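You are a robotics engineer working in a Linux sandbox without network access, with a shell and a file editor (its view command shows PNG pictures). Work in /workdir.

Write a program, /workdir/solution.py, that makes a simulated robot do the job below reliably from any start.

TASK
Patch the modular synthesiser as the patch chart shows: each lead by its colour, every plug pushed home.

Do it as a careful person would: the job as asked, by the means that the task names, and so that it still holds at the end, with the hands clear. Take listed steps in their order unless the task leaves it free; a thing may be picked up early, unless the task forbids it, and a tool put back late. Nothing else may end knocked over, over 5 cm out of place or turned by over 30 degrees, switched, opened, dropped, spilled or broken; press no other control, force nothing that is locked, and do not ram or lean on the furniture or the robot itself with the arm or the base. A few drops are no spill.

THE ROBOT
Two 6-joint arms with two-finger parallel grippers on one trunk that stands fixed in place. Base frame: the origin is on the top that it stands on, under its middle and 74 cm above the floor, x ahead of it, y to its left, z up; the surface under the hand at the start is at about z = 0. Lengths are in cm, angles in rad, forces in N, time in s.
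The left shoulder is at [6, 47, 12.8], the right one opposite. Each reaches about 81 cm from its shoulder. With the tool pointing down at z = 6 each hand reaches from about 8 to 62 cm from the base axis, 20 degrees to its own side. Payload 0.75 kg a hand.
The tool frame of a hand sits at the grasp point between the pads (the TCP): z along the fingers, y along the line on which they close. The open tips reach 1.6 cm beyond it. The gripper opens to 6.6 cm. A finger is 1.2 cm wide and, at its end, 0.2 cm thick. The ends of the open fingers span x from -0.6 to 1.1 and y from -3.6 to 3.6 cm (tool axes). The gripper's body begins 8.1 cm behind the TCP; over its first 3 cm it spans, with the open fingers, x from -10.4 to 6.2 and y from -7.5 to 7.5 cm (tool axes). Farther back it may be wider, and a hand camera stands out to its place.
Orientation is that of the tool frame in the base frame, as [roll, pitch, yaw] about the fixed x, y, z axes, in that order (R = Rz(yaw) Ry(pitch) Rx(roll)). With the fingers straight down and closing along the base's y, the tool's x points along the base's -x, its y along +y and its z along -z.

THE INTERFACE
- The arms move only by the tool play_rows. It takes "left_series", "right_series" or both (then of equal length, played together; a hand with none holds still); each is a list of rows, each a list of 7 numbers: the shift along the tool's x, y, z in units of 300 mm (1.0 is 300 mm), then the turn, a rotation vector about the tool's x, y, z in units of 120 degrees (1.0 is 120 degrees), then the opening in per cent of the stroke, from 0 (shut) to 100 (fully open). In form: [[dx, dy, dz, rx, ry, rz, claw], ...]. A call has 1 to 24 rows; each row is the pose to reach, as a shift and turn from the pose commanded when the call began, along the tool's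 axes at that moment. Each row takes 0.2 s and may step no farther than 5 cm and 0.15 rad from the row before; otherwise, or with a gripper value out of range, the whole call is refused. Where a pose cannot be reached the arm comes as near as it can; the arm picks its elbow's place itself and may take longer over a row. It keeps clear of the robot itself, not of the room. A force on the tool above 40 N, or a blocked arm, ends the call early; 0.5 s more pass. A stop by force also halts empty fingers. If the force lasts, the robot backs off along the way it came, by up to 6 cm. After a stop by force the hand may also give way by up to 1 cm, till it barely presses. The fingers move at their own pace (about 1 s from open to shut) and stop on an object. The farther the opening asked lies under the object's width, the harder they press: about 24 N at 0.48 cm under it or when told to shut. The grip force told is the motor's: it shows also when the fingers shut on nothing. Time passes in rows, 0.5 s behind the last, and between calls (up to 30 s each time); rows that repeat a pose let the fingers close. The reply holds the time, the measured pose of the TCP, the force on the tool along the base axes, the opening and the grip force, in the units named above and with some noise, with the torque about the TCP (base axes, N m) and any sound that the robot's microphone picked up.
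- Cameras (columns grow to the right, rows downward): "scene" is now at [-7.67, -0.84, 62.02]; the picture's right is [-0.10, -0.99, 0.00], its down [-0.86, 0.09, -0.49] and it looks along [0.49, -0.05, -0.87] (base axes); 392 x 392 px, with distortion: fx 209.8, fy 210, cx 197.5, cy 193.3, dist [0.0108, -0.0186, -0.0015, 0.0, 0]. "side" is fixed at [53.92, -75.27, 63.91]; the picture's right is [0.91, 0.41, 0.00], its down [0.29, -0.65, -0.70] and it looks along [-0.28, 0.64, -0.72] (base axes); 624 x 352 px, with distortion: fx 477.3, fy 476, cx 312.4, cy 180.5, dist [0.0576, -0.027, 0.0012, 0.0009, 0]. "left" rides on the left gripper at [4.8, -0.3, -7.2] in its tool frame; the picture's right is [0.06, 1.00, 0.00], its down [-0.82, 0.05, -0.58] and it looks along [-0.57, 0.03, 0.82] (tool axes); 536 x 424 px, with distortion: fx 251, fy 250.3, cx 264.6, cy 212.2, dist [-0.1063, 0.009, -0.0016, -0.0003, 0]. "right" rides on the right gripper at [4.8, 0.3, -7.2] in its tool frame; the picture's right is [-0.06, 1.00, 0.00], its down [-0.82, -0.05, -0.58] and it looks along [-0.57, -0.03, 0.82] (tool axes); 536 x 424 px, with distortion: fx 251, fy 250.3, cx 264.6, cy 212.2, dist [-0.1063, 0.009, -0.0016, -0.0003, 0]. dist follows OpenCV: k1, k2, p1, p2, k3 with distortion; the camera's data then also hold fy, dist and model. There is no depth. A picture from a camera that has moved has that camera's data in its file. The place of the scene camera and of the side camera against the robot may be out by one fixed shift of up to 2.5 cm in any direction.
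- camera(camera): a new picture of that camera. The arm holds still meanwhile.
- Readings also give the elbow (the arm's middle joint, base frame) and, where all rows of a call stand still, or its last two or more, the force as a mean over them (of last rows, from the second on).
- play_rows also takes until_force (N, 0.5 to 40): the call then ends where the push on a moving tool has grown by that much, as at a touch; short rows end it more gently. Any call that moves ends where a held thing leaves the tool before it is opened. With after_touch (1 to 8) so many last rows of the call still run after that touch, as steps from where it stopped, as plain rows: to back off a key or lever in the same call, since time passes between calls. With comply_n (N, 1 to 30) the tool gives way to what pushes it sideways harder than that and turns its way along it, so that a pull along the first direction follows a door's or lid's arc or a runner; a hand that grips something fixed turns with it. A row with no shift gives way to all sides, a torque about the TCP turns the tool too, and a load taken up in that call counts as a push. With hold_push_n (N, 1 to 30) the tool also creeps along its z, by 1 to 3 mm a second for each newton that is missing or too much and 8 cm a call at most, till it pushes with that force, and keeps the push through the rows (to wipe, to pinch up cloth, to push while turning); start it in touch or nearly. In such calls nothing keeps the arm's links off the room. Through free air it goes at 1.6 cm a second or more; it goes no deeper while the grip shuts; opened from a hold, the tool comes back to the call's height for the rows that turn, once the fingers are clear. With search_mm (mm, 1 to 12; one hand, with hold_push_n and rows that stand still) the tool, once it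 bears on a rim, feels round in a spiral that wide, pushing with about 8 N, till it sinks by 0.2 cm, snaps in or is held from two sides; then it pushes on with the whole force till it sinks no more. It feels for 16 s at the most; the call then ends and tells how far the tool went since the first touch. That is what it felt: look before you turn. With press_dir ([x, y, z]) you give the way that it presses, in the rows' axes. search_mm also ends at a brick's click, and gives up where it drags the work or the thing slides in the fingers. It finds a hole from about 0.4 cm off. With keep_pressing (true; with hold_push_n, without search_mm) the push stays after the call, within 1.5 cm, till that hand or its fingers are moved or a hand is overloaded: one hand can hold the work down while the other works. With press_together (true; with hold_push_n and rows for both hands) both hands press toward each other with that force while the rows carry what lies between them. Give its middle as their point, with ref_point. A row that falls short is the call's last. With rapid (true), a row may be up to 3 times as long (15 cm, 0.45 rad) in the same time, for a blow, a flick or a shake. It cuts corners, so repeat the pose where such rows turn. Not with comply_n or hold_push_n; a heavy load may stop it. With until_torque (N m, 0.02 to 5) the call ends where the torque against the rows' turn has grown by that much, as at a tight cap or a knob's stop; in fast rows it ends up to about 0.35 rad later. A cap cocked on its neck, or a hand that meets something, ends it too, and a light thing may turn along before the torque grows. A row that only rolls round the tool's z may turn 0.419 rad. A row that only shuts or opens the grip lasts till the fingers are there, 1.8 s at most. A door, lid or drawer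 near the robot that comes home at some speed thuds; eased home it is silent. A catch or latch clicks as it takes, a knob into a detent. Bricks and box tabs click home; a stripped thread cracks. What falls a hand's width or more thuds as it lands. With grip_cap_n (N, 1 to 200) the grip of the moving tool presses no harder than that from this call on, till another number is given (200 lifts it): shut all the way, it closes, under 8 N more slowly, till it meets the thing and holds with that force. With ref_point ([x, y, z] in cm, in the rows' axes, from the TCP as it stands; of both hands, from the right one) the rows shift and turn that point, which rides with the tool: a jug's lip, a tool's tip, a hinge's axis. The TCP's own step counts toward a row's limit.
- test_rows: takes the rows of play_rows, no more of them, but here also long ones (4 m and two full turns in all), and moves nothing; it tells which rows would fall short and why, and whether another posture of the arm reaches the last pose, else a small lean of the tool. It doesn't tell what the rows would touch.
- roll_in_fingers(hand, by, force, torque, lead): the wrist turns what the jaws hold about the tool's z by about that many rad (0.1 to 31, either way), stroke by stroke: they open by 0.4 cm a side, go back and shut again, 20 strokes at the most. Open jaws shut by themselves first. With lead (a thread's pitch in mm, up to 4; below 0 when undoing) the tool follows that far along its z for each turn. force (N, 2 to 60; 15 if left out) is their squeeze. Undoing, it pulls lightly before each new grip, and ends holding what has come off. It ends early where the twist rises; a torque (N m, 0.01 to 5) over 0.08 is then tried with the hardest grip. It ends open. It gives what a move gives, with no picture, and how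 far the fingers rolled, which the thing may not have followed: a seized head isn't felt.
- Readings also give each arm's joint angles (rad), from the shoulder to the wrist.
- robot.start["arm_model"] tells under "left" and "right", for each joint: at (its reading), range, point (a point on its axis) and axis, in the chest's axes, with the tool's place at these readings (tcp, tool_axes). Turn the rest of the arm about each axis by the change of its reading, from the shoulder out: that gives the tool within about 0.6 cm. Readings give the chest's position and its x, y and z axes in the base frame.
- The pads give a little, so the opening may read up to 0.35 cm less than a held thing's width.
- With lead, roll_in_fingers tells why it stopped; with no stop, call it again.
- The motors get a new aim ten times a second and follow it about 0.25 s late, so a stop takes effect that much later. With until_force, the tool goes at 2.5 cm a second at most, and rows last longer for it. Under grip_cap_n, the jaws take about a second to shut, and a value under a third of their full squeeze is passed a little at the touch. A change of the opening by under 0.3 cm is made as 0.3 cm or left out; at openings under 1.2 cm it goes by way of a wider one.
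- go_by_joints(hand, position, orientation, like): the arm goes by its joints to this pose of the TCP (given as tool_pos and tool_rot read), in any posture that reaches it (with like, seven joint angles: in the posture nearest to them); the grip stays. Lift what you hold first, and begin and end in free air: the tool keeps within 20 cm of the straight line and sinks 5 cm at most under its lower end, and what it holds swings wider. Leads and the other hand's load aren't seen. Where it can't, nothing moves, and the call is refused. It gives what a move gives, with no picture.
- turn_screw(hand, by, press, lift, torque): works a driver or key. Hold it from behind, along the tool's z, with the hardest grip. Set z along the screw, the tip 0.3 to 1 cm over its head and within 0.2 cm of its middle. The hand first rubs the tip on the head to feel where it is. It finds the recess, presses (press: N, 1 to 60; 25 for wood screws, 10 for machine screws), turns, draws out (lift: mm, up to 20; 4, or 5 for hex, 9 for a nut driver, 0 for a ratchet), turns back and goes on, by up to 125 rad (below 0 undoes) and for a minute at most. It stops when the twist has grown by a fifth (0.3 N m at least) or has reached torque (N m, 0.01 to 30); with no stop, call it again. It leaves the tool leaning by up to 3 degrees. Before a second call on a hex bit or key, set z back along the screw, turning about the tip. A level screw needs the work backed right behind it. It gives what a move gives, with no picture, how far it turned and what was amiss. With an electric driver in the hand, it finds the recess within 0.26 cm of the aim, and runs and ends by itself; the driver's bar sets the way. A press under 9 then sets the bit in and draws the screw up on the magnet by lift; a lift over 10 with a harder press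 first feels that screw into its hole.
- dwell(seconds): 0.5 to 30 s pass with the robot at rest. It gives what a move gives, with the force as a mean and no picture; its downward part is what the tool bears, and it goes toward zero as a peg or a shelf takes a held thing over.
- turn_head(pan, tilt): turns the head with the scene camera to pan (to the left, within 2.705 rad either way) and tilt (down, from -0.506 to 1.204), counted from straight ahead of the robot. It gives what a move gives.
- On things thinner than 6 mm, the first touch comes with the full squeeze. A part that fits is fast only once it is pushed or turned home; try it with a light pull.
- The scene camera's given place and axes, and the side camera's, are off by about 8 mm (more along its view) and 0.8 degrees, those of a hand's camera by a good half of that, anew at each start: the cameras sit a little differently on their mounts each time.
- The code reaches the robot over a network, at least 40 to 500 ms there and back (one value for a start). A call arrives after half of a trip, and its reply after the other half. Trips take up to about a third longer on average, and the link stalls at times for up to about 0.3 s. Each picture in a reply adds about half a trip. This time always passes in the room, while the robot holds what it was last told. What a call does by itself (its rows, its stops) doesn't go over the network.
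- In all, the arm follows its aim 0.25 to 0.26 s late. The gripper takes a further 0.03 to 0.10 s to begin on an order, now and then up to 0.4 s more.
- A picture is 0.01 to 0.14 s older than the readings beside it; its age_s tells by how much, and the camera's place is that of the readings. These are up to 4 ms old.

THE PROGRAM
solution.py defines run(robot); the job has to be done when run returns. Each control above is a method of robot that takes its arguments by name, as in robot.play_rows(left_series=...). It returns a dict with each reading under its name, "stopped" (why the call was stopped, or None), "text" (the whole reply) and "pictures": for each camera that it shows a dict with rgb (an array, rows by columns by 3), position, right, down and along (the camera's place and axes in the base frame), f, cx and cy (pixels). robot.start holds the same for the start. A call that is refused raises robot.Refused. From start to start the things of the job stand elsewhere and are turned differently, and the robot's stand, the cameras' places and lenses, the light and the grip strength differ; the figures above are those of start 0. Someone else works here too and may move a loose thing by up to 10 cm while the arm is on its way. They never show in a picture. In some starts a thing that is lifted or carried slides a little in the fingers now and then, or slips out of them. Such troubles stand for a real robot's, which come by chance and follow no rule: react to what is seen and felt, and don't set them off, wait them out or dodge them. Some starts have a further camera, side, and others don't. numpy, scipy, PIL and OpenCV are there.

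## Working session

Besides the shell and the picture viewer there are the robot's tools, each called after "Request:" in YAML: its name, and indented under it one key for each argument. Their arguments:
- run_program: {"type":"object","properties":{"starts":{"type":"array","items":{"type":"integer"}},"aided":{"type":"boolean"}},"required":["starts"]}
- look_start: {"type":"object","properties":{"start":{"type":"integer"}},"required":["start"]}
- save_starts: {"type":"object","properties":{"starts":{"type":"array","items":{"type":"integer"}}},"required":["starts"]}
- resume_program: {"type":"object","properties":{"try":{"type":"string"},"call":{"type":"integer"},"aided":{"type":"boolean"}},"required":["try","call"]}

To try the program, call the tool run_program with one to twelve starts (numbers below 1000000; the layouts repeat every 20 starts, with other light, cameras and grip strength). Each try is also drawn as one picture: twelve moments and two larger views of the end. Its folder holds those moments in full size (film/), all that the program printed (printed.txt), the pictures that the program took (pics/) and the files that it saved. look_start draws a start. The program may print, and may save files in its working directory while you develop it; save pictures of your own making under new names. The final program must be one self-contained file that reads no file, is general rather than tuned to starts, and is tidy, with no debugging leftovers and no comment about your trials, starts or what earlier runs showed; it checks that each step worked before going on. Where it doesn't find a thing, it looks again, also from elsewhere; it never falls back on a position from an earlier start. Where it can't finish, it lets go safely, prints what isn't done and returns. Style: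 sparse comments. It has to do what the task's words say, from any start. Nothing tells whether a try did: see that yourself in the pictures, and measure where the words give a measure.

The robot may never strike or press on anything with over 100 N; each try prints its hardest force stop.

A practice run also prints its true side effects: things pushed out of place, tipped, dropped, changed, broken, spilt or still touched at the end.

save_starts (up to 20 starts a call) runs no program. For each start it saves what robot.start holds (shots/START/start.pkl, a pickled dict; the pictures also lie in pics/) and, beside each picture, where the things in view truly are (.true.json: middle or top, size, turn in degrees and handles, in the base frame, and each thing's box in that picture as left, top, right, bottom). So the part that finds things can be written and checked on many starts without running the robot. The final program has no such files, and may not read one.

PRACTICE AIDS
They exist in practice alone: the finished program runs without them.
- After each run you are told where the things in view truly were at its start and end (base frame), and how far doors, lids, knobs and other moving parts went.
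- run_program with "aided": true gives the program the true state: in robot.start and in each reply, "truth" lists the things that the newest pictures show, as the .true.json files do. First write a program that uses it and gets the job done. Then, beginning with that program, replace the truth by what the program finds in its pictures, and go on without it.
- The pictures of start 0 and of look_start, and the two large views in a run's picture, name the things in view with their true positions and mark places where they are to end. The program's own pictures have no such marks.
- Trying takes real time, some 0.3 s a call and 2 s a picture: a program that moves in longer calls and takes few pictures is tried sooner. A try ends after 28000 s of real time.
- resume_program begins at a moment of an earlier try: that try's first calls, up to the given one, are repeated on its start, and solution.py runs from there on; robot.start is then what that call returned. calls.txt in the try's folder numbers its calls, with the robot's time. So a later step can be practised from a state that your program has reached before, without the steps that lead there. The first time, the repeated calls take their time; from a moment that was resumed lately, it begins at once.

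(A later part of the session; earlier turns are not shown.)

```bash
cd /workdir && ls && cat s0_math.py s1_vision.py
```

```text
build.py
colstat.py
dev.py
dev2.py
devhooks.py
e1.py
e2.py
exp.py
fitpanel.py
kin.py
lib0.py
mont.py
panel.py
pics
runs
s0_math.py
s1_vision.py
s2_plug.py
s3_arm.py
s4_room.py
s5_job.py
shots
show.py
solution.py
start0
t1.py
t10.py
t2.py
t3.py
t4.py
t5.py
t6.py
t7.py
t8.py
t9.py
tpanel.py
v
"""Patches the modular synthesiser as its chart shows.

One hand lifts a lead by a plug, each hand takes a plug as it hangs tip down, and the
two hand cameras guide the plugs into their jacks.  Lengths in cm; headings in degrees.
"""
import cv2
import numpy as np
from scipy.spatial.transform import Rotation

UP = np.array([0.0, 0.0, 1.0])


class Setback(Exception):
    """A step did not work."""


def unit(v):
    return v / (np.linalg.norm(v, axis=-1, keepdims=True) + 1e-12)


def turn(rotvec):
    return Rotation.from_rotvec(rotvec).as_matrix()


def turn_of(R):
    return Rotation.from_matrix(R).as_rotvec()


def turn_onto(a, b):
    w = np.cross(a, b)
    return turn(unit(w) * np.arctan2(np.linalg.norm(w), a @ b))


def yawed(degrees):
    return turn(np.radians(degrees)[..., None] * UP)


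def toward(heading):
    return yawed(heading)[..., 0]


def heading_of(v):
    return np.degrees(np.arctan2(v[1], v[0]))


def degrees_between(a, b):
    return np.degrees(np.arccos(np.clip(unit(a) @ unit(b), -1, 1)))


def tool_axes(heading, lean):
    """Fingers leaning from straight down toward the heading, the camera behind them."""
    h, t = toward(heading), np.radians(lean)
    z, x = np.sin(t) * h - np.cos(t) * UP, -np.cos(t) * h - np.sin(t) * UP
    return np.c_[x, np.cross(z, x), z]


class Pose:
    def __init__(self, p, R):
        self.p, self.R = np.array(p, float), np.array(R, float)

    def __matmul__(self, other):
        if isinstance(other, Pose):
            return Pose(self @ other.p, self.R @ other.R)
        return np.asarray(other) @ self.R.T + self.p

    def inv(self):
        return Pose(-self.R.T @ self.p, self.R.T)

    def moved(self, shift):
        return Pose(self.p + shift, self.R)

    def blend(self, other, k):
        return Pose(self.p + k * (other.p - self.p), self.R @ turn(k * turn_of(self.R.T @ other.R)))

    def gap(self, other):
        return np.linalg.norm(other.p - self.p), np.linalg.norm(turn_of(self.R.T @ other.R))


# ---------------------------------------------------------------- pictures

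HUES = {'red': -3, 'yellow': -81, 'blue': 125, 'green': -144, 'purple': 59}


def sample(img, px, outside=np.nan):
    flat = np.clip(px, -99, 9999).reshape(-1, 2).astype('f4')
    n = len(flat)
    flat = np.r_[flat, np.zeros((-n % 1024, 2), 'f4')].reshape(-1, 1024, 2)
    out = cv2.remap(img, flat, None, cv2.INTER_LINEAR, borderMode=cv2.BORDER_CONSTANT, borderValue=(outside,) * 4)
    return out.reshape((-1,) + img.shape[2:])[:n].reshape(px.shape[:-1] + img.shape[2:])


class Picture:
    def __init__(self, data):
        self.data = data
        axes = np.c_[data['right'], data['down'], data['along']]
        self.pose = Pose(data['position'], Rotation.from_matrix(axes).as_matrix())
        self.rgb = cv2.GaussianBlur(data['rgb'].astype('f4'), (0, 0), 0.7)
        self.log = np.log(self.rgb * np.float32([0.94, 1, 1.14]) + 12)
        self.chroma = cv2.GaussianBlur(self.log[..., [0, 2]] - self.log[..., [1]], (0, 0), 0.6)
        self.vivid = np.linalg.norm(self.chroma, axis=2)
        self.grey = np.log(self.rgb.mean(2) + 25)
        self.plain = self.grey.copy()
        self.plain[cv2.dilate((self.vivid > 0.45).astype('u1'), np.ones((5, 5))) > 0] = np.nan
        self.masks = {}

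    def pixels(self, X):
        """Pixels of points that are given in the camera's own frame."""
        d = self.data
        z = np.maximum(X[..., 2], 1e-3)
        x, y = X[..., 0] / z, X[..., 1] / z
        r2 = np.minimum(x * x + y * y, 3.0)
        k1, k2, p1, p2, k3 = d['dist']
        f = 1 + r2 * (k1 + r2 * (k2 + r2 * k3))
        return np.stack([(x * f + 2 * p1 * x * y + p2 * (r2 + 2 * x * x)) * d['f'] + d['cx'],
                         (y * f + p1 * (r2 + 2 * y * y) + 2 * p2 * x * y) * d['fy'] + d['cy']], -1)

    def project(self, X, eye):
        return self.pixels((X - eye.p) @ eye.R)

    def ray(self, px, eye):
        d = self.data
        K = np.array([[d['f'], 0, d['cx']], [0, d['fy'], d['cy']], [0, 0, 1]])
        return eye.R @ unit(np.r_[cv2.undistortPoints(np.reshape(px, (1, 1, 2)).astype(float), K, np.array(d['dist'], float))[0, 0], 1])

    def on_level(self, px, eye, height):
        ray = self.ray(px, eye)
        return eye.p + ray * (height - eye.p[2]) / min(ray[2], -0.05)

    def mask(self, colour):
        """How much each pixel looks like the colour, 0 to 1."""
        if colour not in self.masks:
            hue = np.degrees(np.arctan2(self.chroma[..., 1], self.chroma[..., 0]))
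            off = np.abs((hue - HUES[colour] + 180) % 360 - 180)
            need = 0.2 + 0.2 * np.clip(self.rgb.max(2) / 90, 0, 1) * (0.7 if colour == 'blue' else 1)
            self.masks[colour] = (np.clip((self.vivid - need) / 0.2 + 0.5, 0, 1) * np.clip((27 - off) / 10, 0, 1)).astype('f4')
        return self.masks[colour]


def strongest(rise, steps):
    """Place and height of the peak in each row, with a slight liking for the middle."""
    i = np.clip(np.argmax(rise * (1 - 0.4 * (steps / steps[-1]) ** 2), 1), 1, len(steps) - 2)
    a, b, c = (rise[np.arange(len(i)), i + d] for d in (-1, 0, 1))
    return steps[i] + 0.5 * np.clip(0.5 * (c - a) / np.maximum(2 * b - a - c, 1e-6), -1, 1), b


def robust_step(J, off, weight, x, sigma, reach):
    d = np.zeros(len(x))
    for scale in (reach / 2, reach / 3, reach / 4, reach / 4):
        w = weight / (1 + ((off - J @ d) / scale) ** 2) ** 2
        d = np.linalg.solve(J.T @ (J * w[:, None]) + np.diag(sigma ** -2.0), J.T @ (w * off) - x / sigma ** 2)
    return d


def narrow_down(score, sigma, rounds, count):
    """Cross-entropy search around zero; score(xs, k) rates the samples of round k."""
    rng = np.random.default_rng(0)
    x, cov = np.zeros(len(sigma)), np.diag(sigma ** 2)
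    for k in range(rounds):
        xs = rng.multivariate_normal(x, cov, count * (1 if k else 3))
        best = xs[np.argsort(0.5 * ((xs / sigma) ** 2).sum(1) - score(xs, k))[:35]]
        x, cov = best[:12].mean(0), np.cov(best.T) * 1.3
    return x


# ---------------------------------------------------------------- rigid things, by their edges

class Outline:
    """Edge points, their normals toward the lighter side, their tangents and their room to both sides."""

    def __init__(self, rows):
        self.P, self.N, self.T, self.room = (np.array(c, float) for c in zip(*rows))

    @staticmethod
    def line(a, b, normal, room, step):
        a, b = np.array(a, float), np.array(b, float)
        n = max(2, int(np.linalg.norm(b - a) / step))
        return [(a + (b - a) * k, normal, unit(b - a), room) for k in (np.arange(n) + 0.5) / n]

    @staticmethod
    def circle(u, v, r, sign, room, n):
        return [(np.array([u, v, 0]) + r * d, -sign * d, np.cross(UP, d), room) for d in toward(np.arange(n) * 360 / n)]

    def contrast(self, pic, seen, width, every=2):
        use = np.nonzero(self.room >= 0.3)[0][::every]
        step = self.N[use] * np.minimum(self.room[use], width)[:, None]
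        d = sample(pic.plain, seen(self.P[use] + step)) - sample(pic.plain, seen(self.P[use] - step))
        return np.nansum(np.clip(d, -0.5, 0.5), -1)

    def search(self, pic, xs, ys, z, headings, tilt=np.eye(3)):
        """The best of a grid of standing places."""
        places = np.stack(np.meshgrid(xs, ys, z), -1).reshape(-1, 1, 3)
        turns = yawed(headings) @ tilt
        scores = [self.contrast(pic, lambda P: pic.project(P @ R.T + places, pic.pose), 1.2, 4) for R in turns]
        i, j = np.unravel_index(np.argmax(scores), np.shape(scores))
        return Pose(places[j, 0], turns[i])

    def fit(self, pic, eye, shift, swing, depth=10):
        """The camera's pose in the thing's frame, the count of edge points met, and their share."""
        pivot = eye @ [0, 0, depth]
        sigma = np.array([shift] * 3 + [swing] * 3)

        def pose(x):
            Q = turn(x[..., 3:])
            return pivot + x[..., :3] + Q @ (eye.p - pivot), Q @ eye.R

        def seen(x, P):
            p, R = pose(x)
            return pic.pixels((P - p[..., None, :]) @ R)

        x = narrow_down(lambda xs, k: self.contrast(pic, lambda P: seen(xs, P), 1.2 * 0.6 ** k), sigma, 5, 600)
        for reach in (7, 5, 3, 2, 2, 1.5):
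            px = seen(x, self.P)
            n = unit(seen(x, self.P + 0.02 * self.T) - px)[:, ::-1] * [1, -1]
            room = ((seen(x, self.P + self.N * self.room[:, None]) - px) * n).sum(1)
            n *= np.sign(room)[:, None]
            s = np.arange(-reach - 1, reach + 1.1, 0.5)
            profile = sample(pic.plain, px[:, None] + s[None, :, None] * n[:, None])
            rise = profile[:, 4:] - profile[:, :-4]
            shown = np.isfinite(rise).all(1) & (np.abs(room) > 1.2)
            off, height = strongest(np.nan_to_num(rise), s[2:-2])
            weight = shown * np.clip(height / 0.25, 0, 1) ** 2 * (height > 0.04)
            J = np.stack([((seen(x + e, self.P) - px) * n).sum(1) for e in np.eye(6) * 1e-4], 1) * 1e4
            d = robust_step(J, off, weight, x, sigma, reach)
            x = x + d
        met = int(((weight > 0.1) & (np.abs(off - J @ d) < 0.8)).sum())
        return Pose(*pose(x)), met, met / max(shown.sum(), 1)


MODULES, PITCH, JACK_ROWS, PANEL_HEIGHT = 6, 5.08, (0.1, -4.1), 4.8


def jack_point(jack):
    return np.array([(jack[0] - 2.5) * PITCH, JACK_ROWS[jack[1]], 0.0])


def panel_outline():
    rows = []
    for i in range(MODULES):
        u, sign = (i - 2.5) * PITCH, (1 if i % 2 else -1)
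        if i < MODULES - 1:
            rows += Outline.line([u + PITCH / 2, -6.3, 0], [u + PITCH / 2, 6.3, 0], [sign, 0, 0], 1.2, 0.4)
        for v in (-6.4, 6.4) if sign < 0 else ():
            rows += Outline.line([u - 1.9, v, 0], [u + 1.9, v, 0], [0, -np.sign(v), 0], 0.8, 0.25)
        for v in JACK_ROWS:
            rows += Outline.circle(u, v, 0.7, sign, 0.35, 20) + Outline.circle(u, v, 0.23, -1, 0.15, 8)
        for du in (-2.1, 2.1):
            rows += Outline.circle(u + du, 6.03, 0.21, sign, 0.12, 6) + Outline.circle(u + du, -6.03, 0.21, sign, 0.12, 6)
    return Outline(rows)


SHEET = np.array([[-21, 0, 0], [21, 0, 0], [21, 29.7, 0], [-21, 29.7, 0]])
SHEET_TILT = turn([np.radians(59), 0, 0])


def on_chart(point):
    """Where the chart draws a point of the panel."""
    return 1.266 * np.array(point) + [0, 18.47, 0]


def chart_outline():
    rows = []
    for a, b in zip(SHEET, np.roll(SHEET, -1, 0)):
        rows += Outline.line(a, b, np.cross(UP, unit(b - a)), 1.0, 0.8)
    for i in range(MODULES):
        u = (i - 2.5) * PITCH
        rows += Outline.circle(*on_chart([u, 3.2, 0])[:2], 1.1, 1 if i % 2 else -1, 0.6, 12)
        for side in (-1, 1) if i % 2 else ():
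            edge = u + side * PITCH / 2
            rows += Outline.line(on_chart([edge, -6.2, 0]), on_chart([edge, 6.2, 0]), [side, 0, 0], 1.2, 0.5)
            rows += Outline.line(on_chart([u - 2, side * 6.35, 0]), on_chart([u + 2, side * 6.35, 0]), [0, side, 0], 0.6, 0.4)
    return Outline(rows)


def finger_outline(width):
    rows = []
    for side in (-1, 1):
        front, back, up_back, ridge, up_ridge = (FINGER + [0, width / 2, 0]) * [1, side, 1]
        rows += Outline.line(front, back, [0, -side, 0.5], 0.6, 0.05)
        rows += Outline.line(back, up_back, [-1, -side, 0], 0.6, 0.12)
        rows += Outline.line(ridge, up_ridge, [1, 0, 1], 0.6, 0.1)
    return Outline(rows)


FINGER = np.array([[1.0, 0, 1.6], [-0.07, 0, 1.6], [-0.59, 0, -1.4], [1.04, 0.09, 1.25], [1.24, 1.37, -0.46]])
PANEL, CHART = panel_outline(), chart_outline()


def read_chart(pic, eye):
    """The leads in the legend's order, each with its two jacks; None unless all five are plain to see."""
    dot = np.r_[np.zeros((1, 3)), 0.4 * toward(np.arange(0, 360, 45))]

    def colour_at(point):
        shares = {colour: sample(pic.mask(colour), pic.project(point + dot, eye), 0).mean() for colour in HUES}
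        best = max(shares, key=shares.get)
        return best if shares[best] > 0.5 else None

    marks = {(i, row): colour_at(on_chart(jack_point((i, row)))) for i in range(MODULES) for row in (0, 1)}
    legend = [colour_at(np.array([-17.3, 8.8 - 1.84 * k, 0])) for k in range(len(HUES))]
    order = legend if set(legend) == set(HUES) else HUES
    patch = {colour: [jack for jack in marks if marks[jack] == colour] for colour in order}
    return patch if all(len(jacks) == 2 for jacks in patch.values()) else None


def lead_places(pic, colour, chart):
    """Places on the table where the picture shows thin things of the colour, the likeliest first."""
    mask = pic.mask(colour).copy()
    cv2.fillConvexPoly(mask, pic.project(chart @ SHEET, pic.pose).round().astype('i4'), 0)
    grid = np.stack(np.meshgrid(np.arange(-8, 72, 1 / 3), np.arange(-56, 56, 1 / 3), 0.5), -1)[:, :, 0]
    top = sample(mask, pic.project(grid, pic.pose), 0)
    bulky = cv2.morphologyEx((top > 0.3).astype('u1'), cv2.MORPH_OPEN, np.ones((8, 8)))
    top[cv2.dilate(bulky, np.ones((13, 13))) > 0] *= 0.02
    heat = cv2.GaussianBlur(top, (0, 0), 5) * np.where(np.abs(grid[..., 1]) < 45, 1, 0.05)
    places = []
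    while heat.max() > 0.008 and len(places) < 3:
        places.append(grid[np.unravel_index(heat.argmax(), heat.shape)])
        heat[np.linalg.norm(grid - places[-1], axis=2) < 9] = 0
    return places
```

```bash
cd /workdir && cat s2_plug.py s3_arm.py
```

```text
# ---------------------------------------------------------------- plugs, by their silhouettes
# A plug's pose has its origin on the body's front face and its z toward the tip.

PIN, BODY, RELIEF, RADIUS = 1.4, 2.6, 1.0, 0.5


def plug_profile():
    """Rows of height, radius, side, angle on the front rim (0 for flanks) and whether it is coloured."""
    rows = []
    for side in (-1, 1):
        rows += [(z, RADIUS, side, 0, 1) for z in np.linspace(-0.12, 0.1 - BODY, 14)]
        rows += [(-BODY - k * RELIEF, 0.41 - 0.15 * k, side, 0, 1) for k in np.linspace(0.15, 0.9, 5)]
        rows += [(z - BODY - RELIEF, 0.18, side, 0, 1) for z in (-0.2, -0.4)]
        rows += [(0, RADIUS, side, a, 1) for a in (0.5, 0.65, 0.8, 0.95)]
        rows += [(z, 0.175, side, 0, 0) for z in np.linspace(0.3, 0.95, 5)]
    return np.array(rows).T


PLUG_Z, PLUG_R, PLUG_SIDE, PLUG_RIM, PLUG_DYED = plug_profile()


def plug_at(middle, axis):
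    axis = unit(axis)
    return Pose(middle + axis * BODY / 2, turn_onto(UP * np.sign(axis[2] + 1e-9), axis) @ np.diag([1, 1, 1] if axis[2] >= 0 else [1, -1, -1]))


def middle_of(plug):
    return plug @ [0, 0, -BODY / 2]


def silhouette(face, axis, eye):
    """Points of the outline as seen from the eye, and their outward normals."""
    face, axis = face[..., None, :], axis[..., None, :]
    ahead = ((eye.p - face) * axis).sum(-1)
    aside = eye.p - face - ahead[..., None] * axis
    graze = np.arccos(np.clip(PLUG_R / np.linalg.norm(aside, axis=-1), 0, 1))
    angle = (PLUG_SIDE * np.where(PLUG_RIM == 0, graze, np.where(ahead < 0, PLUG_RIM, np.pi - PLUG_RIM)))[..., None]
    radial = np.cos(angle) * unit(aside) + np.sin(angle) * np.cross(axis, unit(aside))
    return face + PLUG_Z[:, None] * axis + PLUG_R[:, None] * radial, np.where(PLUG_RIM[:, None] == 0, radial, axis)


def fit_plug(colour, views, guess, shift, swing, floor=None):
    """The plug's pose near the guess and, for each (picture, eye), the share of its outline that was met."""
    sigma = np.r_[np.broadcast_to(shift, 3), np.broadcast_to(swing, 2)].astype(float)
    dyed = PLUG_DYED > 0

    def place(x):
        axis = unit(guess.R[:, 2] + x[..., 3:] @ guess.R[:, :2].T)
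        return middle_of(guess) + x[..., :3] @ guess.R.T + axis * BODY / 2, axis

    def contrast(xs, k):
        total, width = 0, max(0.5 * 0.65 ** k, 0.1)
        for pic, eye in views:
            P, N = (a[:, dyed] for a in silhouette(*place(xs), eye))
            inner = sample(pic.mask(colour), pic.project(P - N * np.minimum(width, PLUG_R[dyed, None]), eye), 0)
            outer = sample(pic.mask(colour), pic.project(P + N * width, eye), 0)
            total = total + (inner - outer).sum(1)
        return total

    x = narrow_down(contrast, sigma, 6, 400)
    for reach in (4, 3, 2, 1.5, 1.5):
        parts = []
        for pic, eye in views:
            P, N = silhouette(*place(x), eye)
            px = pic.project(P, eye)
            n = unit(pic.project(P + 0.02 * N, eye) - px)
            s = np.arange(-reach - 1, reach + 1.1, 0.5)
            line = px[:, None] + s[None, :, None] * n[:, None]
            tint = sample(pic.mask(colour), line, 0)
            weight = dyed * np.clip(2 * (tint[:, 0] - tint[:, -1]) - 0.5, 0, 1)
            if reach > 2:
                off, _ = strongest(tint[:, :-4] - tint[:, 4:], s[2:-2])
            else:
                rgb = np.nan_to_num(sample(pic.rgb, line))
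                off, height = strongest(np.linalg.norm(rgb[:, 4:] - rgb[:, :-4], axis=2), s[2:-2])
                weight = np.where(dyed, weight, 0.5 * (floor is None or P[:, 2] > floor)) * np.clip(height / 30, 0, 1)
            J = np.stack([((pic.project(silhouette(*place(x + e), eye)[0], eye) - px) * n).sum(1) for e in np.eye(5) * 1e-4], 1)
            parts.append((J * 1e4, off, weight * 2))
        d = robust_step(*(np.concatenate(c) for c in zip(*parts)), x, sigma, reach + 1)
        x = x + d
    face, axis = place(x)
    shares = [float(((w > 0.3) & (np.abs(off - J @ d) < 1))[dyed].mean()) for J, off, w in parts]
    return Pose(face, turn_onto(guess.R[:, 2], axis) @ guess.R), shares


def thick_spots(pic, colour, radius):
    """Middles and ends, in pixels, of the colour's patches that hold a disc of this radius."""
    depth = cv2.distanceTransform((pic.mask(colour) > 0.5).astype('u1'), cv2.DIST_L2, 5)
    count, labels = cv2.connectedComponents((depth > radius).astype('u1'))
    spots = []
    for k in range(1, count):
        px = np.argwhere(labels == k)[:, ::-1].astype(float)
        if len(px) > 2 * radius:
            along = np.linalg.svd(px - px.mean(0), full_matrices=False)[2][0]
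            spots.append((len(px), px.mean(0), px.mean(0) + along * radius))
    return [spot[1:] for spot in sorted(spots, key=lambda spot: -spot[0])]


# ---------------------------------------------------------------- arms

STROKE = 6.6
DEADBAND = np.array([3, 10, 10, 4, 4, 4]) * 1e-3


class Chain:
    """Kinematics of one arm, with the wrist bent down and the upper arm never leaning far back, toward a wall."""

    def __init__(self, start, side):
        model = start['arm_model'][side]
        chest = Pose(start['chest position'], np.transpose(start['chest axes']))
        self.used = [i for i, (low, high) in enumerate(model['range']) if high > low]
        self.zero = np.array(model['at'])[self.used]
        self.points = chest @ np.array(model['point'])[self.used]
        self.axes = unit(np.array(model['axis'])[self.used] @ chest.R.T)
        self.tool = chest @ Pose(model['tcp'], Rotation.from_matrix(np.transpose(model['tool_axes'])).as_matrix())
        self.low, self.high = np.array(model['range'])[self.used].T + [[0.07], [-0.07]]
        self.low[[1, 2, 4]] = -0.2, 0.25, 0.2

    def forward(self, q):
        frame, points, axes = Pose(np.zeros(3), np.eye(3)), [], []
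        for point, axis, Q in zip(self.points, self.axes, turn(self.axes * (q - self.zero)[:, None])):
            points.append(frame @ point)
            axes.append(frame.R @ axis)
            frame = frame @ Pose(point - Q @ point, Q)
        tool = frame @ self.tool
        return tool, np.r_[np.cross(axes, tool.p - points).T, np.transpose(axes)]

    def pose(self, q):
        return self.forward(q)[0]

    def solve(self, goal, near):
        for q in (near, self.zero):
            for _ in range(40):
                tool, J = self.forward(q)
                miss = np.r_[goal.p - tool.p, 20 * turn_of(goal.R @ tool.R.T)]
                if np.linalg.norm(miss) < 1e-3:
                    return q
                J[3:] *= 20
                step = np.linalg.solve(J.T @ J + 0.05 * np.eye(6), J.T @ miss)
                q = np.clip(q + step * min(1, 0.4 / np.abs(step).max()), self.low, self.high)
        return None


class Arm:
    def __init__(self, start, side):
        self.side, self.sign = side, 1 if side == 'left' else -1
        self.chain = Chain(start, side)
        self.read(start)
        self.aim, self.sag, self.opening = self.q, np.zeros(6), STROKE
        self.mount = self.tool.inv() @ Picture(start['pictures'][side]).pose
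        self.eye, self.eye_quality = self.mount, 0.0
        self.plug = self.panel = self.panel_from = None
        self.upright = False

    def read(self, reply):
        self.tool = Pose(reply[self.side + '_tool_pos'], Rotation.from_euler('xyz', reply[self.side + '_tool_rot']).as_matrix())
        rough = np.array(reply[self.side + '_joint angles'])[self.chain.used]
        exact = self.chain.solve(self.tool, rough)
        self.q = exact if exact is not None and np.abs(exact - rough).max() < 0.05 else rough
        self.width, self.force = reply[self.side + '_width'], np.array(reply[self.side + '_force'])

    def reaches(self, goal):
        return self.chain.solve(goal, self.q) is not None

    def joints(self, goal, near=None):
        q = self.chain.solve(goal, self.q if near is None else near)
        if q is None:
            raise Setback(f'the {self.side} hand cannot reach {goal.p.round(1)}')
        return q

    def descent(self, depth):
        """The change of the joints that lowers the tool by this much."""
        return np.linalg.solve(self.chain.forward(self.q)[1], np.r_[0, 0, -depth, 0, 0, 0])

    def path(self, *goals):
        """Joint angles along straight lines through the goals; by the joints where a line cannot be followed."""
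        path, here = [self.q], self.tool
        for goal in goals:
            shift, angle = here.gap(goal)
            parts = np.linspace(0, 1, int(max(shift / 3, angle / 0.15)) + 2)[1:]
            leg = [path[-1]]
            for k in parts:
                q = self.chain.solve(here.blend(goal, k), leg[-1])
                if q is None or np.abs(q - leg[-1]).max() > 0.6:
                    leg = list(np.linspace(path[-1], self.joints(goal, path[-1]), 2 * len(parts) + 1))
                    break
                leg.append(q)
            path, here = path + leg[1:], goal

    def aims(self, path):
        """The path with the lead that the joints need against their weight and friction."""
        way = path[-1] - path[-2]
        lead = np.where(np.abs(way) > 5e-4, self.sag + DEADBAND * np.sign(way), self.aim - self.q)
        return path + np.linspace(self.aim - self.q, lead, len(path))


class Rig:
    def __init__(self, robot):
        self.robot = robot
        self.left, self.right = self.arms = Arm(robot.start, 'left'), Arm(robot.start, 'right')

    def other(self, arm):
        return self.right if arm is self.left else self.left

    def read(self, reply):
        for arm in self.arms:
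            arm.read(reply)

    def play(self, aims, **options):
        """Sends rows of joint aims, as many for each arm."""
        for first in range(0, len(next(iter(aims.values()))), 24):
            series = {}
            for arm, rows in aims.items():
                back = arm.chain.pose(arm.aim).inv()
                steps = [back @ arm.chain.pose(q) for q in rows[first:first + 24]]
                series[arm.side + '_series'] = [
                    np.r_[s.p / 30, turn_of(s.R) / np.radians(120), 100 * arm.opening / STROKE].tolist() for s in steps]
            try:
                reply = self.robot.play_rows(**series, **options)
            except self.robot.Refused as refusal:
                raise Setback(f'a move was refused: {refusal}')
            self.read(reply)
            cut_short = reply['stopped'] or 'out of reach' in reply['text']
            for arm, rows in aims.items():
                arm.aim = arm.q if cut_short else rows[:first + 24][-1]
            trace_play(self, aims, reply)  #dev
            if cut_short:
                raise Setback(f"a move was cut short: {reply['stopped'] or 'out of reach'}")

    def follow(self, paths, speed=4.5, free=True):
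        """Eases the arms along their paths together, at no more than speed cm a row."""
        aims = {arm: arm.aims(path) for arm, path in paths.items()}
        lengths = {}
        for arm, rows in aims.items():
            poses = [arm.chain.pose(q) for q in rows]
            gaps = np.array([a.gap(b) for a, b in zip(poses, poses[1:])])
            lengths[arm] = np.r_[0, np.cumsum((gaps / [speed, 0.135]).max(1) + 1e-6)]
        t = np.linspace(0, 1, int(1.5 * max(s[-1] for s in lengths.values())) + 3)[1:]
        t = np.r_[t * t * (3 - 2 * t), 1]
        self.play({arm: np.transpose([np.interp(t * lengths[arm][-1], lengths[arm], column) for column in rows.T])
                   for arm, rows in aims.items()})
        for arm, path in paths.items() if free else ():
            arm.sag = np.clip(arm.sag + 0.6 * (path[-1] - arm.q), -0.04, 0.04)

    def go(self, arm, *goals, **options):
        self.follow({arm: arm.path(*goals)}, **options)

    def lower_onto(self, arm, goal, again):
        """Backs every joint off and comes down anew, so that friction holds each back as it did last time."""
        q = arm.joints(goal)
        rise = arm.descent(-1.5)
        rise = np.sign(rise) * np.maximum(np.abs(rise), 3 * DEADBAND)
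        if again:
            rise = arm.rise
        arm.rise = rise
        aim = q + (arm.aim - arm.q if again else arm.sag - DEADBAND * np.sign(rise))
        steps = int(np.abs(aim + rise - arm.aim).max() / 0.04) + 2
        self.play({arm: np.r_[np.linspace(arm.aim, aim + rise, steps)[1:], aim + np.outer([1, 0.66, 0.33, 0, 0], rise)]})
        note('lowered', (arm.q - q) * 1000, arm.tool.p - goal.p)  #dev

    def grip(self, arm, opening):
        arm.opening = opening
        self.play({arm: [arm.aim] * 3})

    def wait(self, seconds):
        self.read(self.robot.dwell(seconds=seconds))

    def look(self, arm):
        pic = Picture(self.robot.camera(camera=arm.side)['pictures'][arm.side])
        pic.tool = pic.pose @ arm.mount.inv()
        pic.pose = pic.tool @ arm.eye
        trace_look(self, arm, pic)  #dev
        return pic

    def survey(self):
        return Picture(self.robot.camera(camera='scene')['pictures']['scene'])
```

```bash
cd /workdir && cat s4_room.py s5_job.py
```

```text
# ---------------------------------------------------------------- where things stand

HAND = np.array([(x, y * side, z) for side in (-1, 1) for xs, ys, z in (
    ((0, 1), (1.5,), 1.6), ((-0.7, 1.4), (2.7,), -1.5), ((-3, 3), (1.5, 4.5), -5), ((-3, 3), (1.5, 4.5, 7.5), -6.2),
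    ((6.2,), (2,), -7.5), ((-10.4, -6.5), (2.2,), -9.3), ((-3.5, 3.5), (3.5,), -18)) for x in xs for y in ys])


def box_distance(points, low, high):
    outside = np.maximum(low - points, points - high)
    return (np.linalg.norm(np.maximum(outside, 0), axis=1) + np.minimum(outside.max(1), 0)).min()


def level(pose):
    return Pose(np.r_[pose.p[:2], PANEL_HEIGHT], yawed(heading_of(pose.R[:, 0])))


class Room:
    """The synthesiser and the chart in the base frame."""

    def __init__(self):
        self.synth = self.chart = None
        self.scene_shift = np.zeros(3)
        self.patched = False

    def ahead(self):
        return heading_of(self.synth.R[:, 1])

    def locate_synth(self, scene):
        rough = PANEL.search(scene, np.arange(10, 60), np.arange(-25, 26), PANEL_HEIGHT, np.arange(-150, -29, 4))
        eye, met, share = PANEL.fit(scene, rough.inv() @ scene.pose, 1.2, 0.015, 60)
        note('synth', met, share, (scene.pose @ eye.inv()).p)  #dev
        if met < 80 or share < 0.5:
            return None
        self.synth = level(scene.pose @ eye.inv())
        return scene.pose @ eye.inv()

    def locate_chart(self, scene):
        rough = CHART.search(scene, np.arange(33, 70, 1.5), np.arange(-33, 33, 1.5), 0, np.arange(-130, -49, 5), SHEET_TILT)
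        eye, met, share = CHART.fit(scene, rough.inv() @ scene.pose, 1.5, 0.05, 75)
        note('chart', met, share, (scene.pose @ eye.inv()).p)  #dev
        if met > 200 and share > 0.5:
            self.chart = scene.pose @ eye.inv()

    def align_scene(self, seen, pics):
        """Takes the scene camera's fixed shift from where the hand cameras see the synthesiser."""
        places = []
        for pic in pics:
            eye, met, share = PANEL.fit(pic, self.synth.inv() @ pic.pose, 1.6, 0.045, 25)
            if met > 150 and share > 0.5:
                places.append(pic.pose.p - self.synth.R @ eye.p)
        if places:
            self.synth = level(Pose(np.mean(places, 0), self.synth.R))
            self.scene_shift = self.scene_shift + self.synth.p - seen.p
        note('aligned', places, self.scene_shift)  #dev
        return bool(places)

    def gaps(self, tool):
        """The hand's distances from the synthesiser, the chart, the mast and the sides of the work space."""
        points = tool @ HAND
        low = points[points[:, 2] < 11]
        return np.array([box_distance(self.synth.inv() @ points, [-16.5, -7.2, -9], [16.5, 7.2, 1.4]),
                         box_distance(self.chart.inv() @ points, [-21, -9, -15], [21, 29.7, 0]),
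                         np.linalg.norm(points[:, :2], axis=1).min() - 3.5,
                         min(55 - np.abs(points[:, 1]).max(), 46 - np.abs(low[:, 1]).max(initial=0))])

    def crowding(self, tool):
        return (np.maximum(3 - self.gaps(tool), 0) ** 2) @ [1, 1, 1, 0.3]


# ---------------------------------------------------------------- the job

LEAN = 55
UPRIGHT_AXIS = np.array([np.sin(np.radians(LEAN)), 0, np.cos(np.radians(LEAN))])
PADS = np.array([0.4, 0, 0.6])
GRIP_FROM_FACE = 1.75
HANDOVER = np.array([18.0, 0.0, 0.0])


def holds(arm):
    return arm.opening == 0 and 0.6 < arm.width < 1.2


class Job:
    def __init__(self, robot):
        self.rig, self.room = Rig(robot), Room()
        self.patch, self.scene = None, None

    # ------------------------------------------------------------ getting to know the place

    def calibrate(self, arm, pic):
        """Finds the hand camera's true place from the open fingers in its picture."""
        eye, _, share = finger_outline(STROKE).fit(pic, arm.mount, 0.55, 0.008)
        note('fingers', arm.side, share, eye.p - arm.mount.p)  #dev
        if share > arm.eye_quality:
            arm.eye, arm.eye_quality = eye, share
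        pic.pose = pic.tool @ arm.eye
        return pic

    def park(self):
        self.rig.follow({arm: arm.path(Pose([37, 38 * arm.sign, 26], tool_axes(0, 0))) for arm in self.rig.arms})

    def survey(self):
        self.scene = self.rig.survey()
        self.scene.pose = self.scene.pose.moved(self.room.scene_shift)
        seen = self.room.locate_synth(self.scene)
        self.room.locate_chart(self.scene)
        return seen

    def prepare(self):
        rig, room = self.rig, self.room
        pics = [self.calibrate(arm, rig.look(arm)) for arm in rig.arms]
        self.park()
        room.align_scene(self.survey(), pics)
        self.survey()
        middle = room.chart @ [0, 18, 0]
        rig.follow({arm: arm.path(Pose([30, middle[1] + 13 * arm.sign, 28], tool_axes(-15 * arm.sign, LEAN))) for arm in rig.arms})
        for arm in rig.arms:
            pic = self.calibrate(arm, rig.look(arm))
            eye, met, share = CHART.fit(pic, room.chart.inv() @ pic.pose, 2, 0.06, 35)
            note('chart read', met, share, read_chart(pic, eye))  #dev
            self.patch = self.patch or (share > 0.5 and read_chart(pic, eye))

    # ------------------------------------------------------------ moving about

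    def travel(self, goals, speed=4.5):
        """Takes the hands to their goals by way of a height that clears everything on the table."""
        paths = {}
        for arm, goal in goals.items():
            stops = [pose.moved(UP * (16 - pose.p[2])) for pose in (arm.tool, goal) if pose.p[2] < 14.5]
            paths[arm] = arm.path(*[stop for stop in stops if arm.reaches(stop)], goal)
        self.rig.follow(paths, speed)

    def aside(self, arm):
        return Pose([22, 20 * arm.sign, 22], tool_axes(-30 * arm.sign, 15))

    def viewpoint(self, arm, target):
        """A pose from which the hand camera sees the target between the open fingers."""
        options = []
        outward = heading_of(target - arm.chain.points[1])
        for heading in (0, outward / 2, outward):
            for lean in (0, 15, -15, 30, -30):
                R = tool_axes(heading, lean)
                sight = unit(R @ (PADS + [0, 0, 0.5] - arm.eye.p))
                tool = Pose(target - sight * max(16, (15 - target[2]) / -sight[2]), R)
                options.append((self.room.crowding(tool) + (lean / 15) ** 2 + (heading / 60) ** 2, tool))
        for _, tool in sorted(options, key=lambda option: option[0]):
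            if arm.reaches(tool):
                return tool
        raise Setback(f'the {arm.side} hand cannot look at {target.round()}')

    # ------------------------------------------------------------ picking a lead up

    def lying_plugs(self, pic, colour, height):
        found = []
        radius = 0.3 * pic.data['f'] * -pic.pose.R[2, 2] / (pic.pose.p[2] - height)
        for spot in thick_spots(pic, colour, radius)[:5]:
            middle, end = (pic.on_level(px, pic.pose, height) for px in spot)
            fits = [fit_plug(colour, [(pic, pic.pose)], plug_at(middle, way * (end - middle)), 0.9, 0.12) for way in (1, -1)]
            plug, (share,) = max(fits, key=lambda fit: fit[1])
            mark_plug(pic, pic.pose, plug)  #dev
            note('lying', middle_of(plug), plug.R[:, 2], [fit[1] for fit in fits])  #dev
            if share > 0.6:
                found.append(plug)
        return found

    def pinch(self, plug, lean):
        """The tool pose that takes a lying plug, the fingertips just pressing on what it lies on."""
        R = tool_axes(heading_of(-plug.R[:, 2]), lean)
        depth = RADIUS + 0.3 - 0.54 * abs(np.sin(np.radians(lean)))
        return Pose(middle_of(plug) + R[:, 2] * depth / -R[2, 2] - R @ [0.46, 0, 1.6], R)

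    def best_pinch(self, arm, pic, plugs):
        options = []
        for plug in plugs:
            R = tool_axes(heading_of(plug.R[:, 2]), 0)
            landing = np.array([(x, y, 0.3) for x in (-0.7, 0, 0.7) for y in (-1.7, -1.35, -1, 1, 1.35, 1.7)])
            clutter = (sample(pic.vivid, pic.project(Pose(middle_of(plug), R) @ landing, pic.pose), 0) > 0.5).mean()
            for lean in (0, 10, -10, 20, -20, 30, -30):
                tool = self.pinch(plug, lean)
                cost = self.room.crowding(tool) + 12 * clutter + (lean / 18) ** 2
                if self.room.gaps(tool)[:3].min() > 0 and all(arm.reaches(tool.moved(up * UP)) for up in (0, 7)):
                    options.append((cost, lean, plug))
        note('pinches', [(round(o[0], 1), o[1]) for o in options])  #dev
        if not options:
            raise Setback('no plug lies where it can be taken')
        return min(options, key=lambda option: option[0])[1:]

    def pick(self, colour, place):
        rig = self.rig
        arm = rig.left if place[1] > 0 else rig.right
        other = rig.other(arm)
        arm.opening = other.opening = STROKE
        self.travel({arm: self.viewpoint(arm, place), other: self.aside(other)})
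        pic = rig.look(arm)
        lean, plug = self.best_pinch(arm, pic, self.lying_plugs(pic, colour, place[2]))
        arm.opening = 2.8
        self.travel({arm: self.pinch(plug, lean).moved(6 * UP)})
        for height in (2.2, 0):
            pic = rig.look(arm)
            plug, (share,) = fit_plug(colour, [(pic, pic.pose)], plug, 0.8, 0.08)
            mark_plug(pic, pic.pose, plug)  #dev
            note('closer', middle_of(plug), plug.R[:, 2], share, true_plugs(colour))  #dev
            if share < 0.55:
                raise Setback('the plug is not where it was')
            rig.go(arm, self.pinch(plug, lean).moved(height * UP), speed=1.2, free=height > 0)
        rig.grip(arm, 0)
        note('pinched', arm.width, arm.force, arm.tool.p - self.pinch(plug, lean).p)  #dev
        arm.plug, arm.upright = arm.tool.inv() @ plug, False
        rig.go(arm, arm.tool.moved(6 * UP), speed=2, free=False)
        if not holds(arm):
            raise Setback('the plug was missed')
        self.lift(arm)
        return arm

    def lift(self, arm):
        """Raises the lead until it hangs free, as straight up as the arm can."""
        outward = unit((arm.tool.p - arm.chain.points[1]) * [1, 1, 0])
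        for shift in (0, 4, -4, 8, -8, 12, 16):
            for lean in (10, 25, -5, 40):
                top = Pose(np.r_[(arm.tool.p + shift * outward)[:2], 34], tool_axes(heading_of(outward), lean))
                if arm.reaches(top):
                    return self.rig.go(arm, top, speed=3)

    # ------------------------------------------------------------ from hand to hand

    def high_pose(self, arm):
        return Pose(HANDOVER + [0, 5 * arm.sign, 33], tool_axes(-80 * arm.sign, 12 if arm.upright else 20))

    def low_pose(self, arm, plug, back=0.0):
        """The tool pose that takes a hanging plug, or stands back from it."""
        lie = turn_of(turn_onto(-UP, plug.R[:, 2]))
        R = turn(unit(lie) * min(np.linalg.norm(lie), 0.35)) @ tool_axes(-45 * arm.sign, LEAN)
        return Pose(plug @ [0, 0, -GRIP_FROM_FACE] - R @ PADS - back * toward(-45 * arm.sign), R)

    def hanging_plug(self, pic, colour, expected):
        found = []
        distance = np.linalg.norm(expected - pic.pose.p)
        for spot in thick_spots(pic, colour, 0.27 * pic.data['f'] / (distance + 4))[:4]:
            middle, end = (pic.pose.p + distance * pic.ray(px, pic.pose) for px in spot)
            if np.linalg.norm(middle - expected) < 10:
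                plug, (share,) = fit_plug(colour, [(pic, pic.pose)], plug_at(middle, (end - middle) * np.sign(middle[2] - end[2])), 2, 0.12)
                mark_plug(pic, pic.pose, plug)  #dev
                note('hanging', middle_of(plug), plug.R[:, 2], share, 'expected', expected, true_plugs(colour))  #dev
                found.append((share, plug))
        share, plug = max(found, key=lambda fit: fit[0], default=(0, None))
        return plug if share > 0.55 else None

    def take(self, arm, colour):
        """Takes the plug that hangs from the other hand."""
        rig, holder = self.rig, self.rig.other(arm)
        plug = plug_at(HANDOVER + UP * (17.5 if holder.upright else 14.5), -UP)
        arm.opening = STROKE
        self.travel({holder: self.high_pose(holder), arm: self.low_pose(arm, plug, 8)}, speed=3)
        for back in (3, 0, 0):
            plug = self.hanging_plug(rig.look(arm), colour, middle_of(plug))
            if plug is None or not holds(holder):
                raise Setback('no plug hangs there')
            arm.opening = 3.2
            note('take', arm.tool.gap(self.low_pose(arm, plug)))  #dev
            rig.go(arm, self.low_pose(arm, plug, back), speed=2)
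        rig.grip(arm, 0)
        arm.plug, arm.upright = arm.tool.inv() @ plug, True
        note('taken', arm.width, arm.plug.p, arm.plug.R[:, 2])  #dev
        if not holds(arm):
            raise Setback('the hanging plug was missed')

    def abreast(self, arm):
        return Pose(HANDOVER + [0, 7 * arm.sign, 23], tool_axes(-50 * arm.sign, 38))

    def swap(self, high):
        """The hands change levels, and the one that comes down lets its plug hang."""
        rig, low = self.rig, self.rig.other(high)
        down = Pose(HANDOVER + [0, 2 * high.sign, 19], tool_axes(-45 * high.sign, LEAN))
        rig.follow({arm: arm.path(arm.tool.blend(self.abreast(arm), 0.4).moved([0, 1.5 * arm.sign, 0]), self.abreast(arm),
                                  goal.blend(self.abreast(arm), 0.4).moved([0, 1.5 * arm.sign, 0]), goal)
                    for arm, goal in ((high, down), (low, self.high_pose(low)))}, speed=2.5)
        if holds(low):
            rig.grip(high, STROKE)

    # ------------------------------------------------------------ plugging in

    def register(self, arm, pic):
        """The camera's pose in the panel's frame; None if the panel is not made out."""
        guesses = [(self.room.synth, 1.2, 0.05)]
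        if arm.panel is not None:
            shift, angle = arm.panel_from.gap(pic.tool)
            guesses.insert(0, (arm.panel, min(0.15 + 0.05 * shift + angle, 1.0), min(0.012 + 0.05 * angle + 0.001 * shift, 0.04)))
        for panel, shift, swing in guesses:
            eye, met, share = PANEL.fit(pic, panel.inv() @ pic.pose, shift, swing)
            mark(pic, pic.project(PANEL.P, eye))  #dev
            note('panel', arm.side, met, share, (pic.pose @ eye.inv()).p)  #dev
            if met > 70 and share > 0.45:
                arm.panel, arm.panel_from = pic.pose @ eye.inv(), pic.tool
                return eye
        return None

    def measure(self, arm, colour):
        """The held plug's pose in the panel's frame, from both hand cameras."""
        views = []
        for looker in (arm, self.rig.other(arm)):
            pic = self.rig.look(looker)
            eye = self.register(looker, pic)
            if eye is not None:
                views.append((pic, eye))
            elif looker is arm:
                raise Setback('the panel is not made out')
        tool = views[0][1] @ arm.eye.inv()
        plug, shares = fit_plug(colour, views, tool @ arm.plug, 0.25, 0.1, floor=0.1)
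        for pic, eye in views: mark_plug(pic, eye, plug)  #dev
        arm.plug = tool.inv() @ plug
        note('plug', shares, 'in hand', arm.plug.p, arm.plug.R[:, 2], 'face', plug.p, 'axis', plug.R[:, 2], true_plugs(colour))  #dev
        return plug

    def over_jack(self, arm, jack, height, lean=LEAN):
        R = tool_axes(self.room.ahead() / 2 - 20 * arm.sign, lean)
        return Pose(self.room.synth @ jack_point(jack) + height * UP - R @ (PADS + GRIP_FROM_FACE * UPRIGHT_AXIS), R)

    def beside_jack(self, arm, jack, height, lean=LEAN):
        R = tool_axes(self.room.ahead() / 2 - 45 * arm.sign, lean)
        return Pose(self.room.synth @ (jack_point(jack) + [-10.5 * arm.sign, -2, height]) - R @ (PADS + GRIP_FROM_FACE * UPRIGHT_AXIS), R)

    def corrected(self, arm, plug, tip):
        """The tool pose that stands the plug upright with its tip at this point of the panel."""
        Q = arm.panel.R @ turn_onto(plug.R[:, 2], -UP) @ arm.panel.R.T
        tool, point = arm.panel_from, arm.plug @ [0, 0, PIN]
        return Pose(tool @ point + self.room.synth.R @ (tip - plug @ [0, 0, PIN]) - Q @ tool.R @ point, Q @ tool.R)

    def insert(self, arm, colour, jack):
        rig, other, hole = self.rig, self.rig.other(arm), jack_point(jack)
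        rig.follow({arm: arm.path(self.over_jack(arm, jack, 10, 35)), other: other.path(self.beside_jack(other, jack, 11, 35))}, 2.5)
        for looker in rig.arms:
            self.register(looker, rig.look(looker))
        rig.follow({arm: arm.path(self.over_jack(arm, jack, 4.5)), other: other.path(self.beside_jack(other, jack, 7))}, 2.5)
        plug = self.measure(arm, colour)
        checkpoint(self, 'over jack')  #dev
        for k in range(7):
            rig.lower_onto(arm, self.corrected(arm, plug, hole + UP * (0.4 if k else 1.0)), again=k > 0)
            plug = self.measure(arm, colour)
            miss = plug @ [0, 0, PIN] - hole
            note('HOVER', miss, degrees_between(plug.R[:, 2], -UP))  #dev
            if np.linalg.norm(miss[:2]) < 0.06 and miss[2] < 0.7:
                break
        checkpoint(self, 'hover')  #dev
        return plug
```

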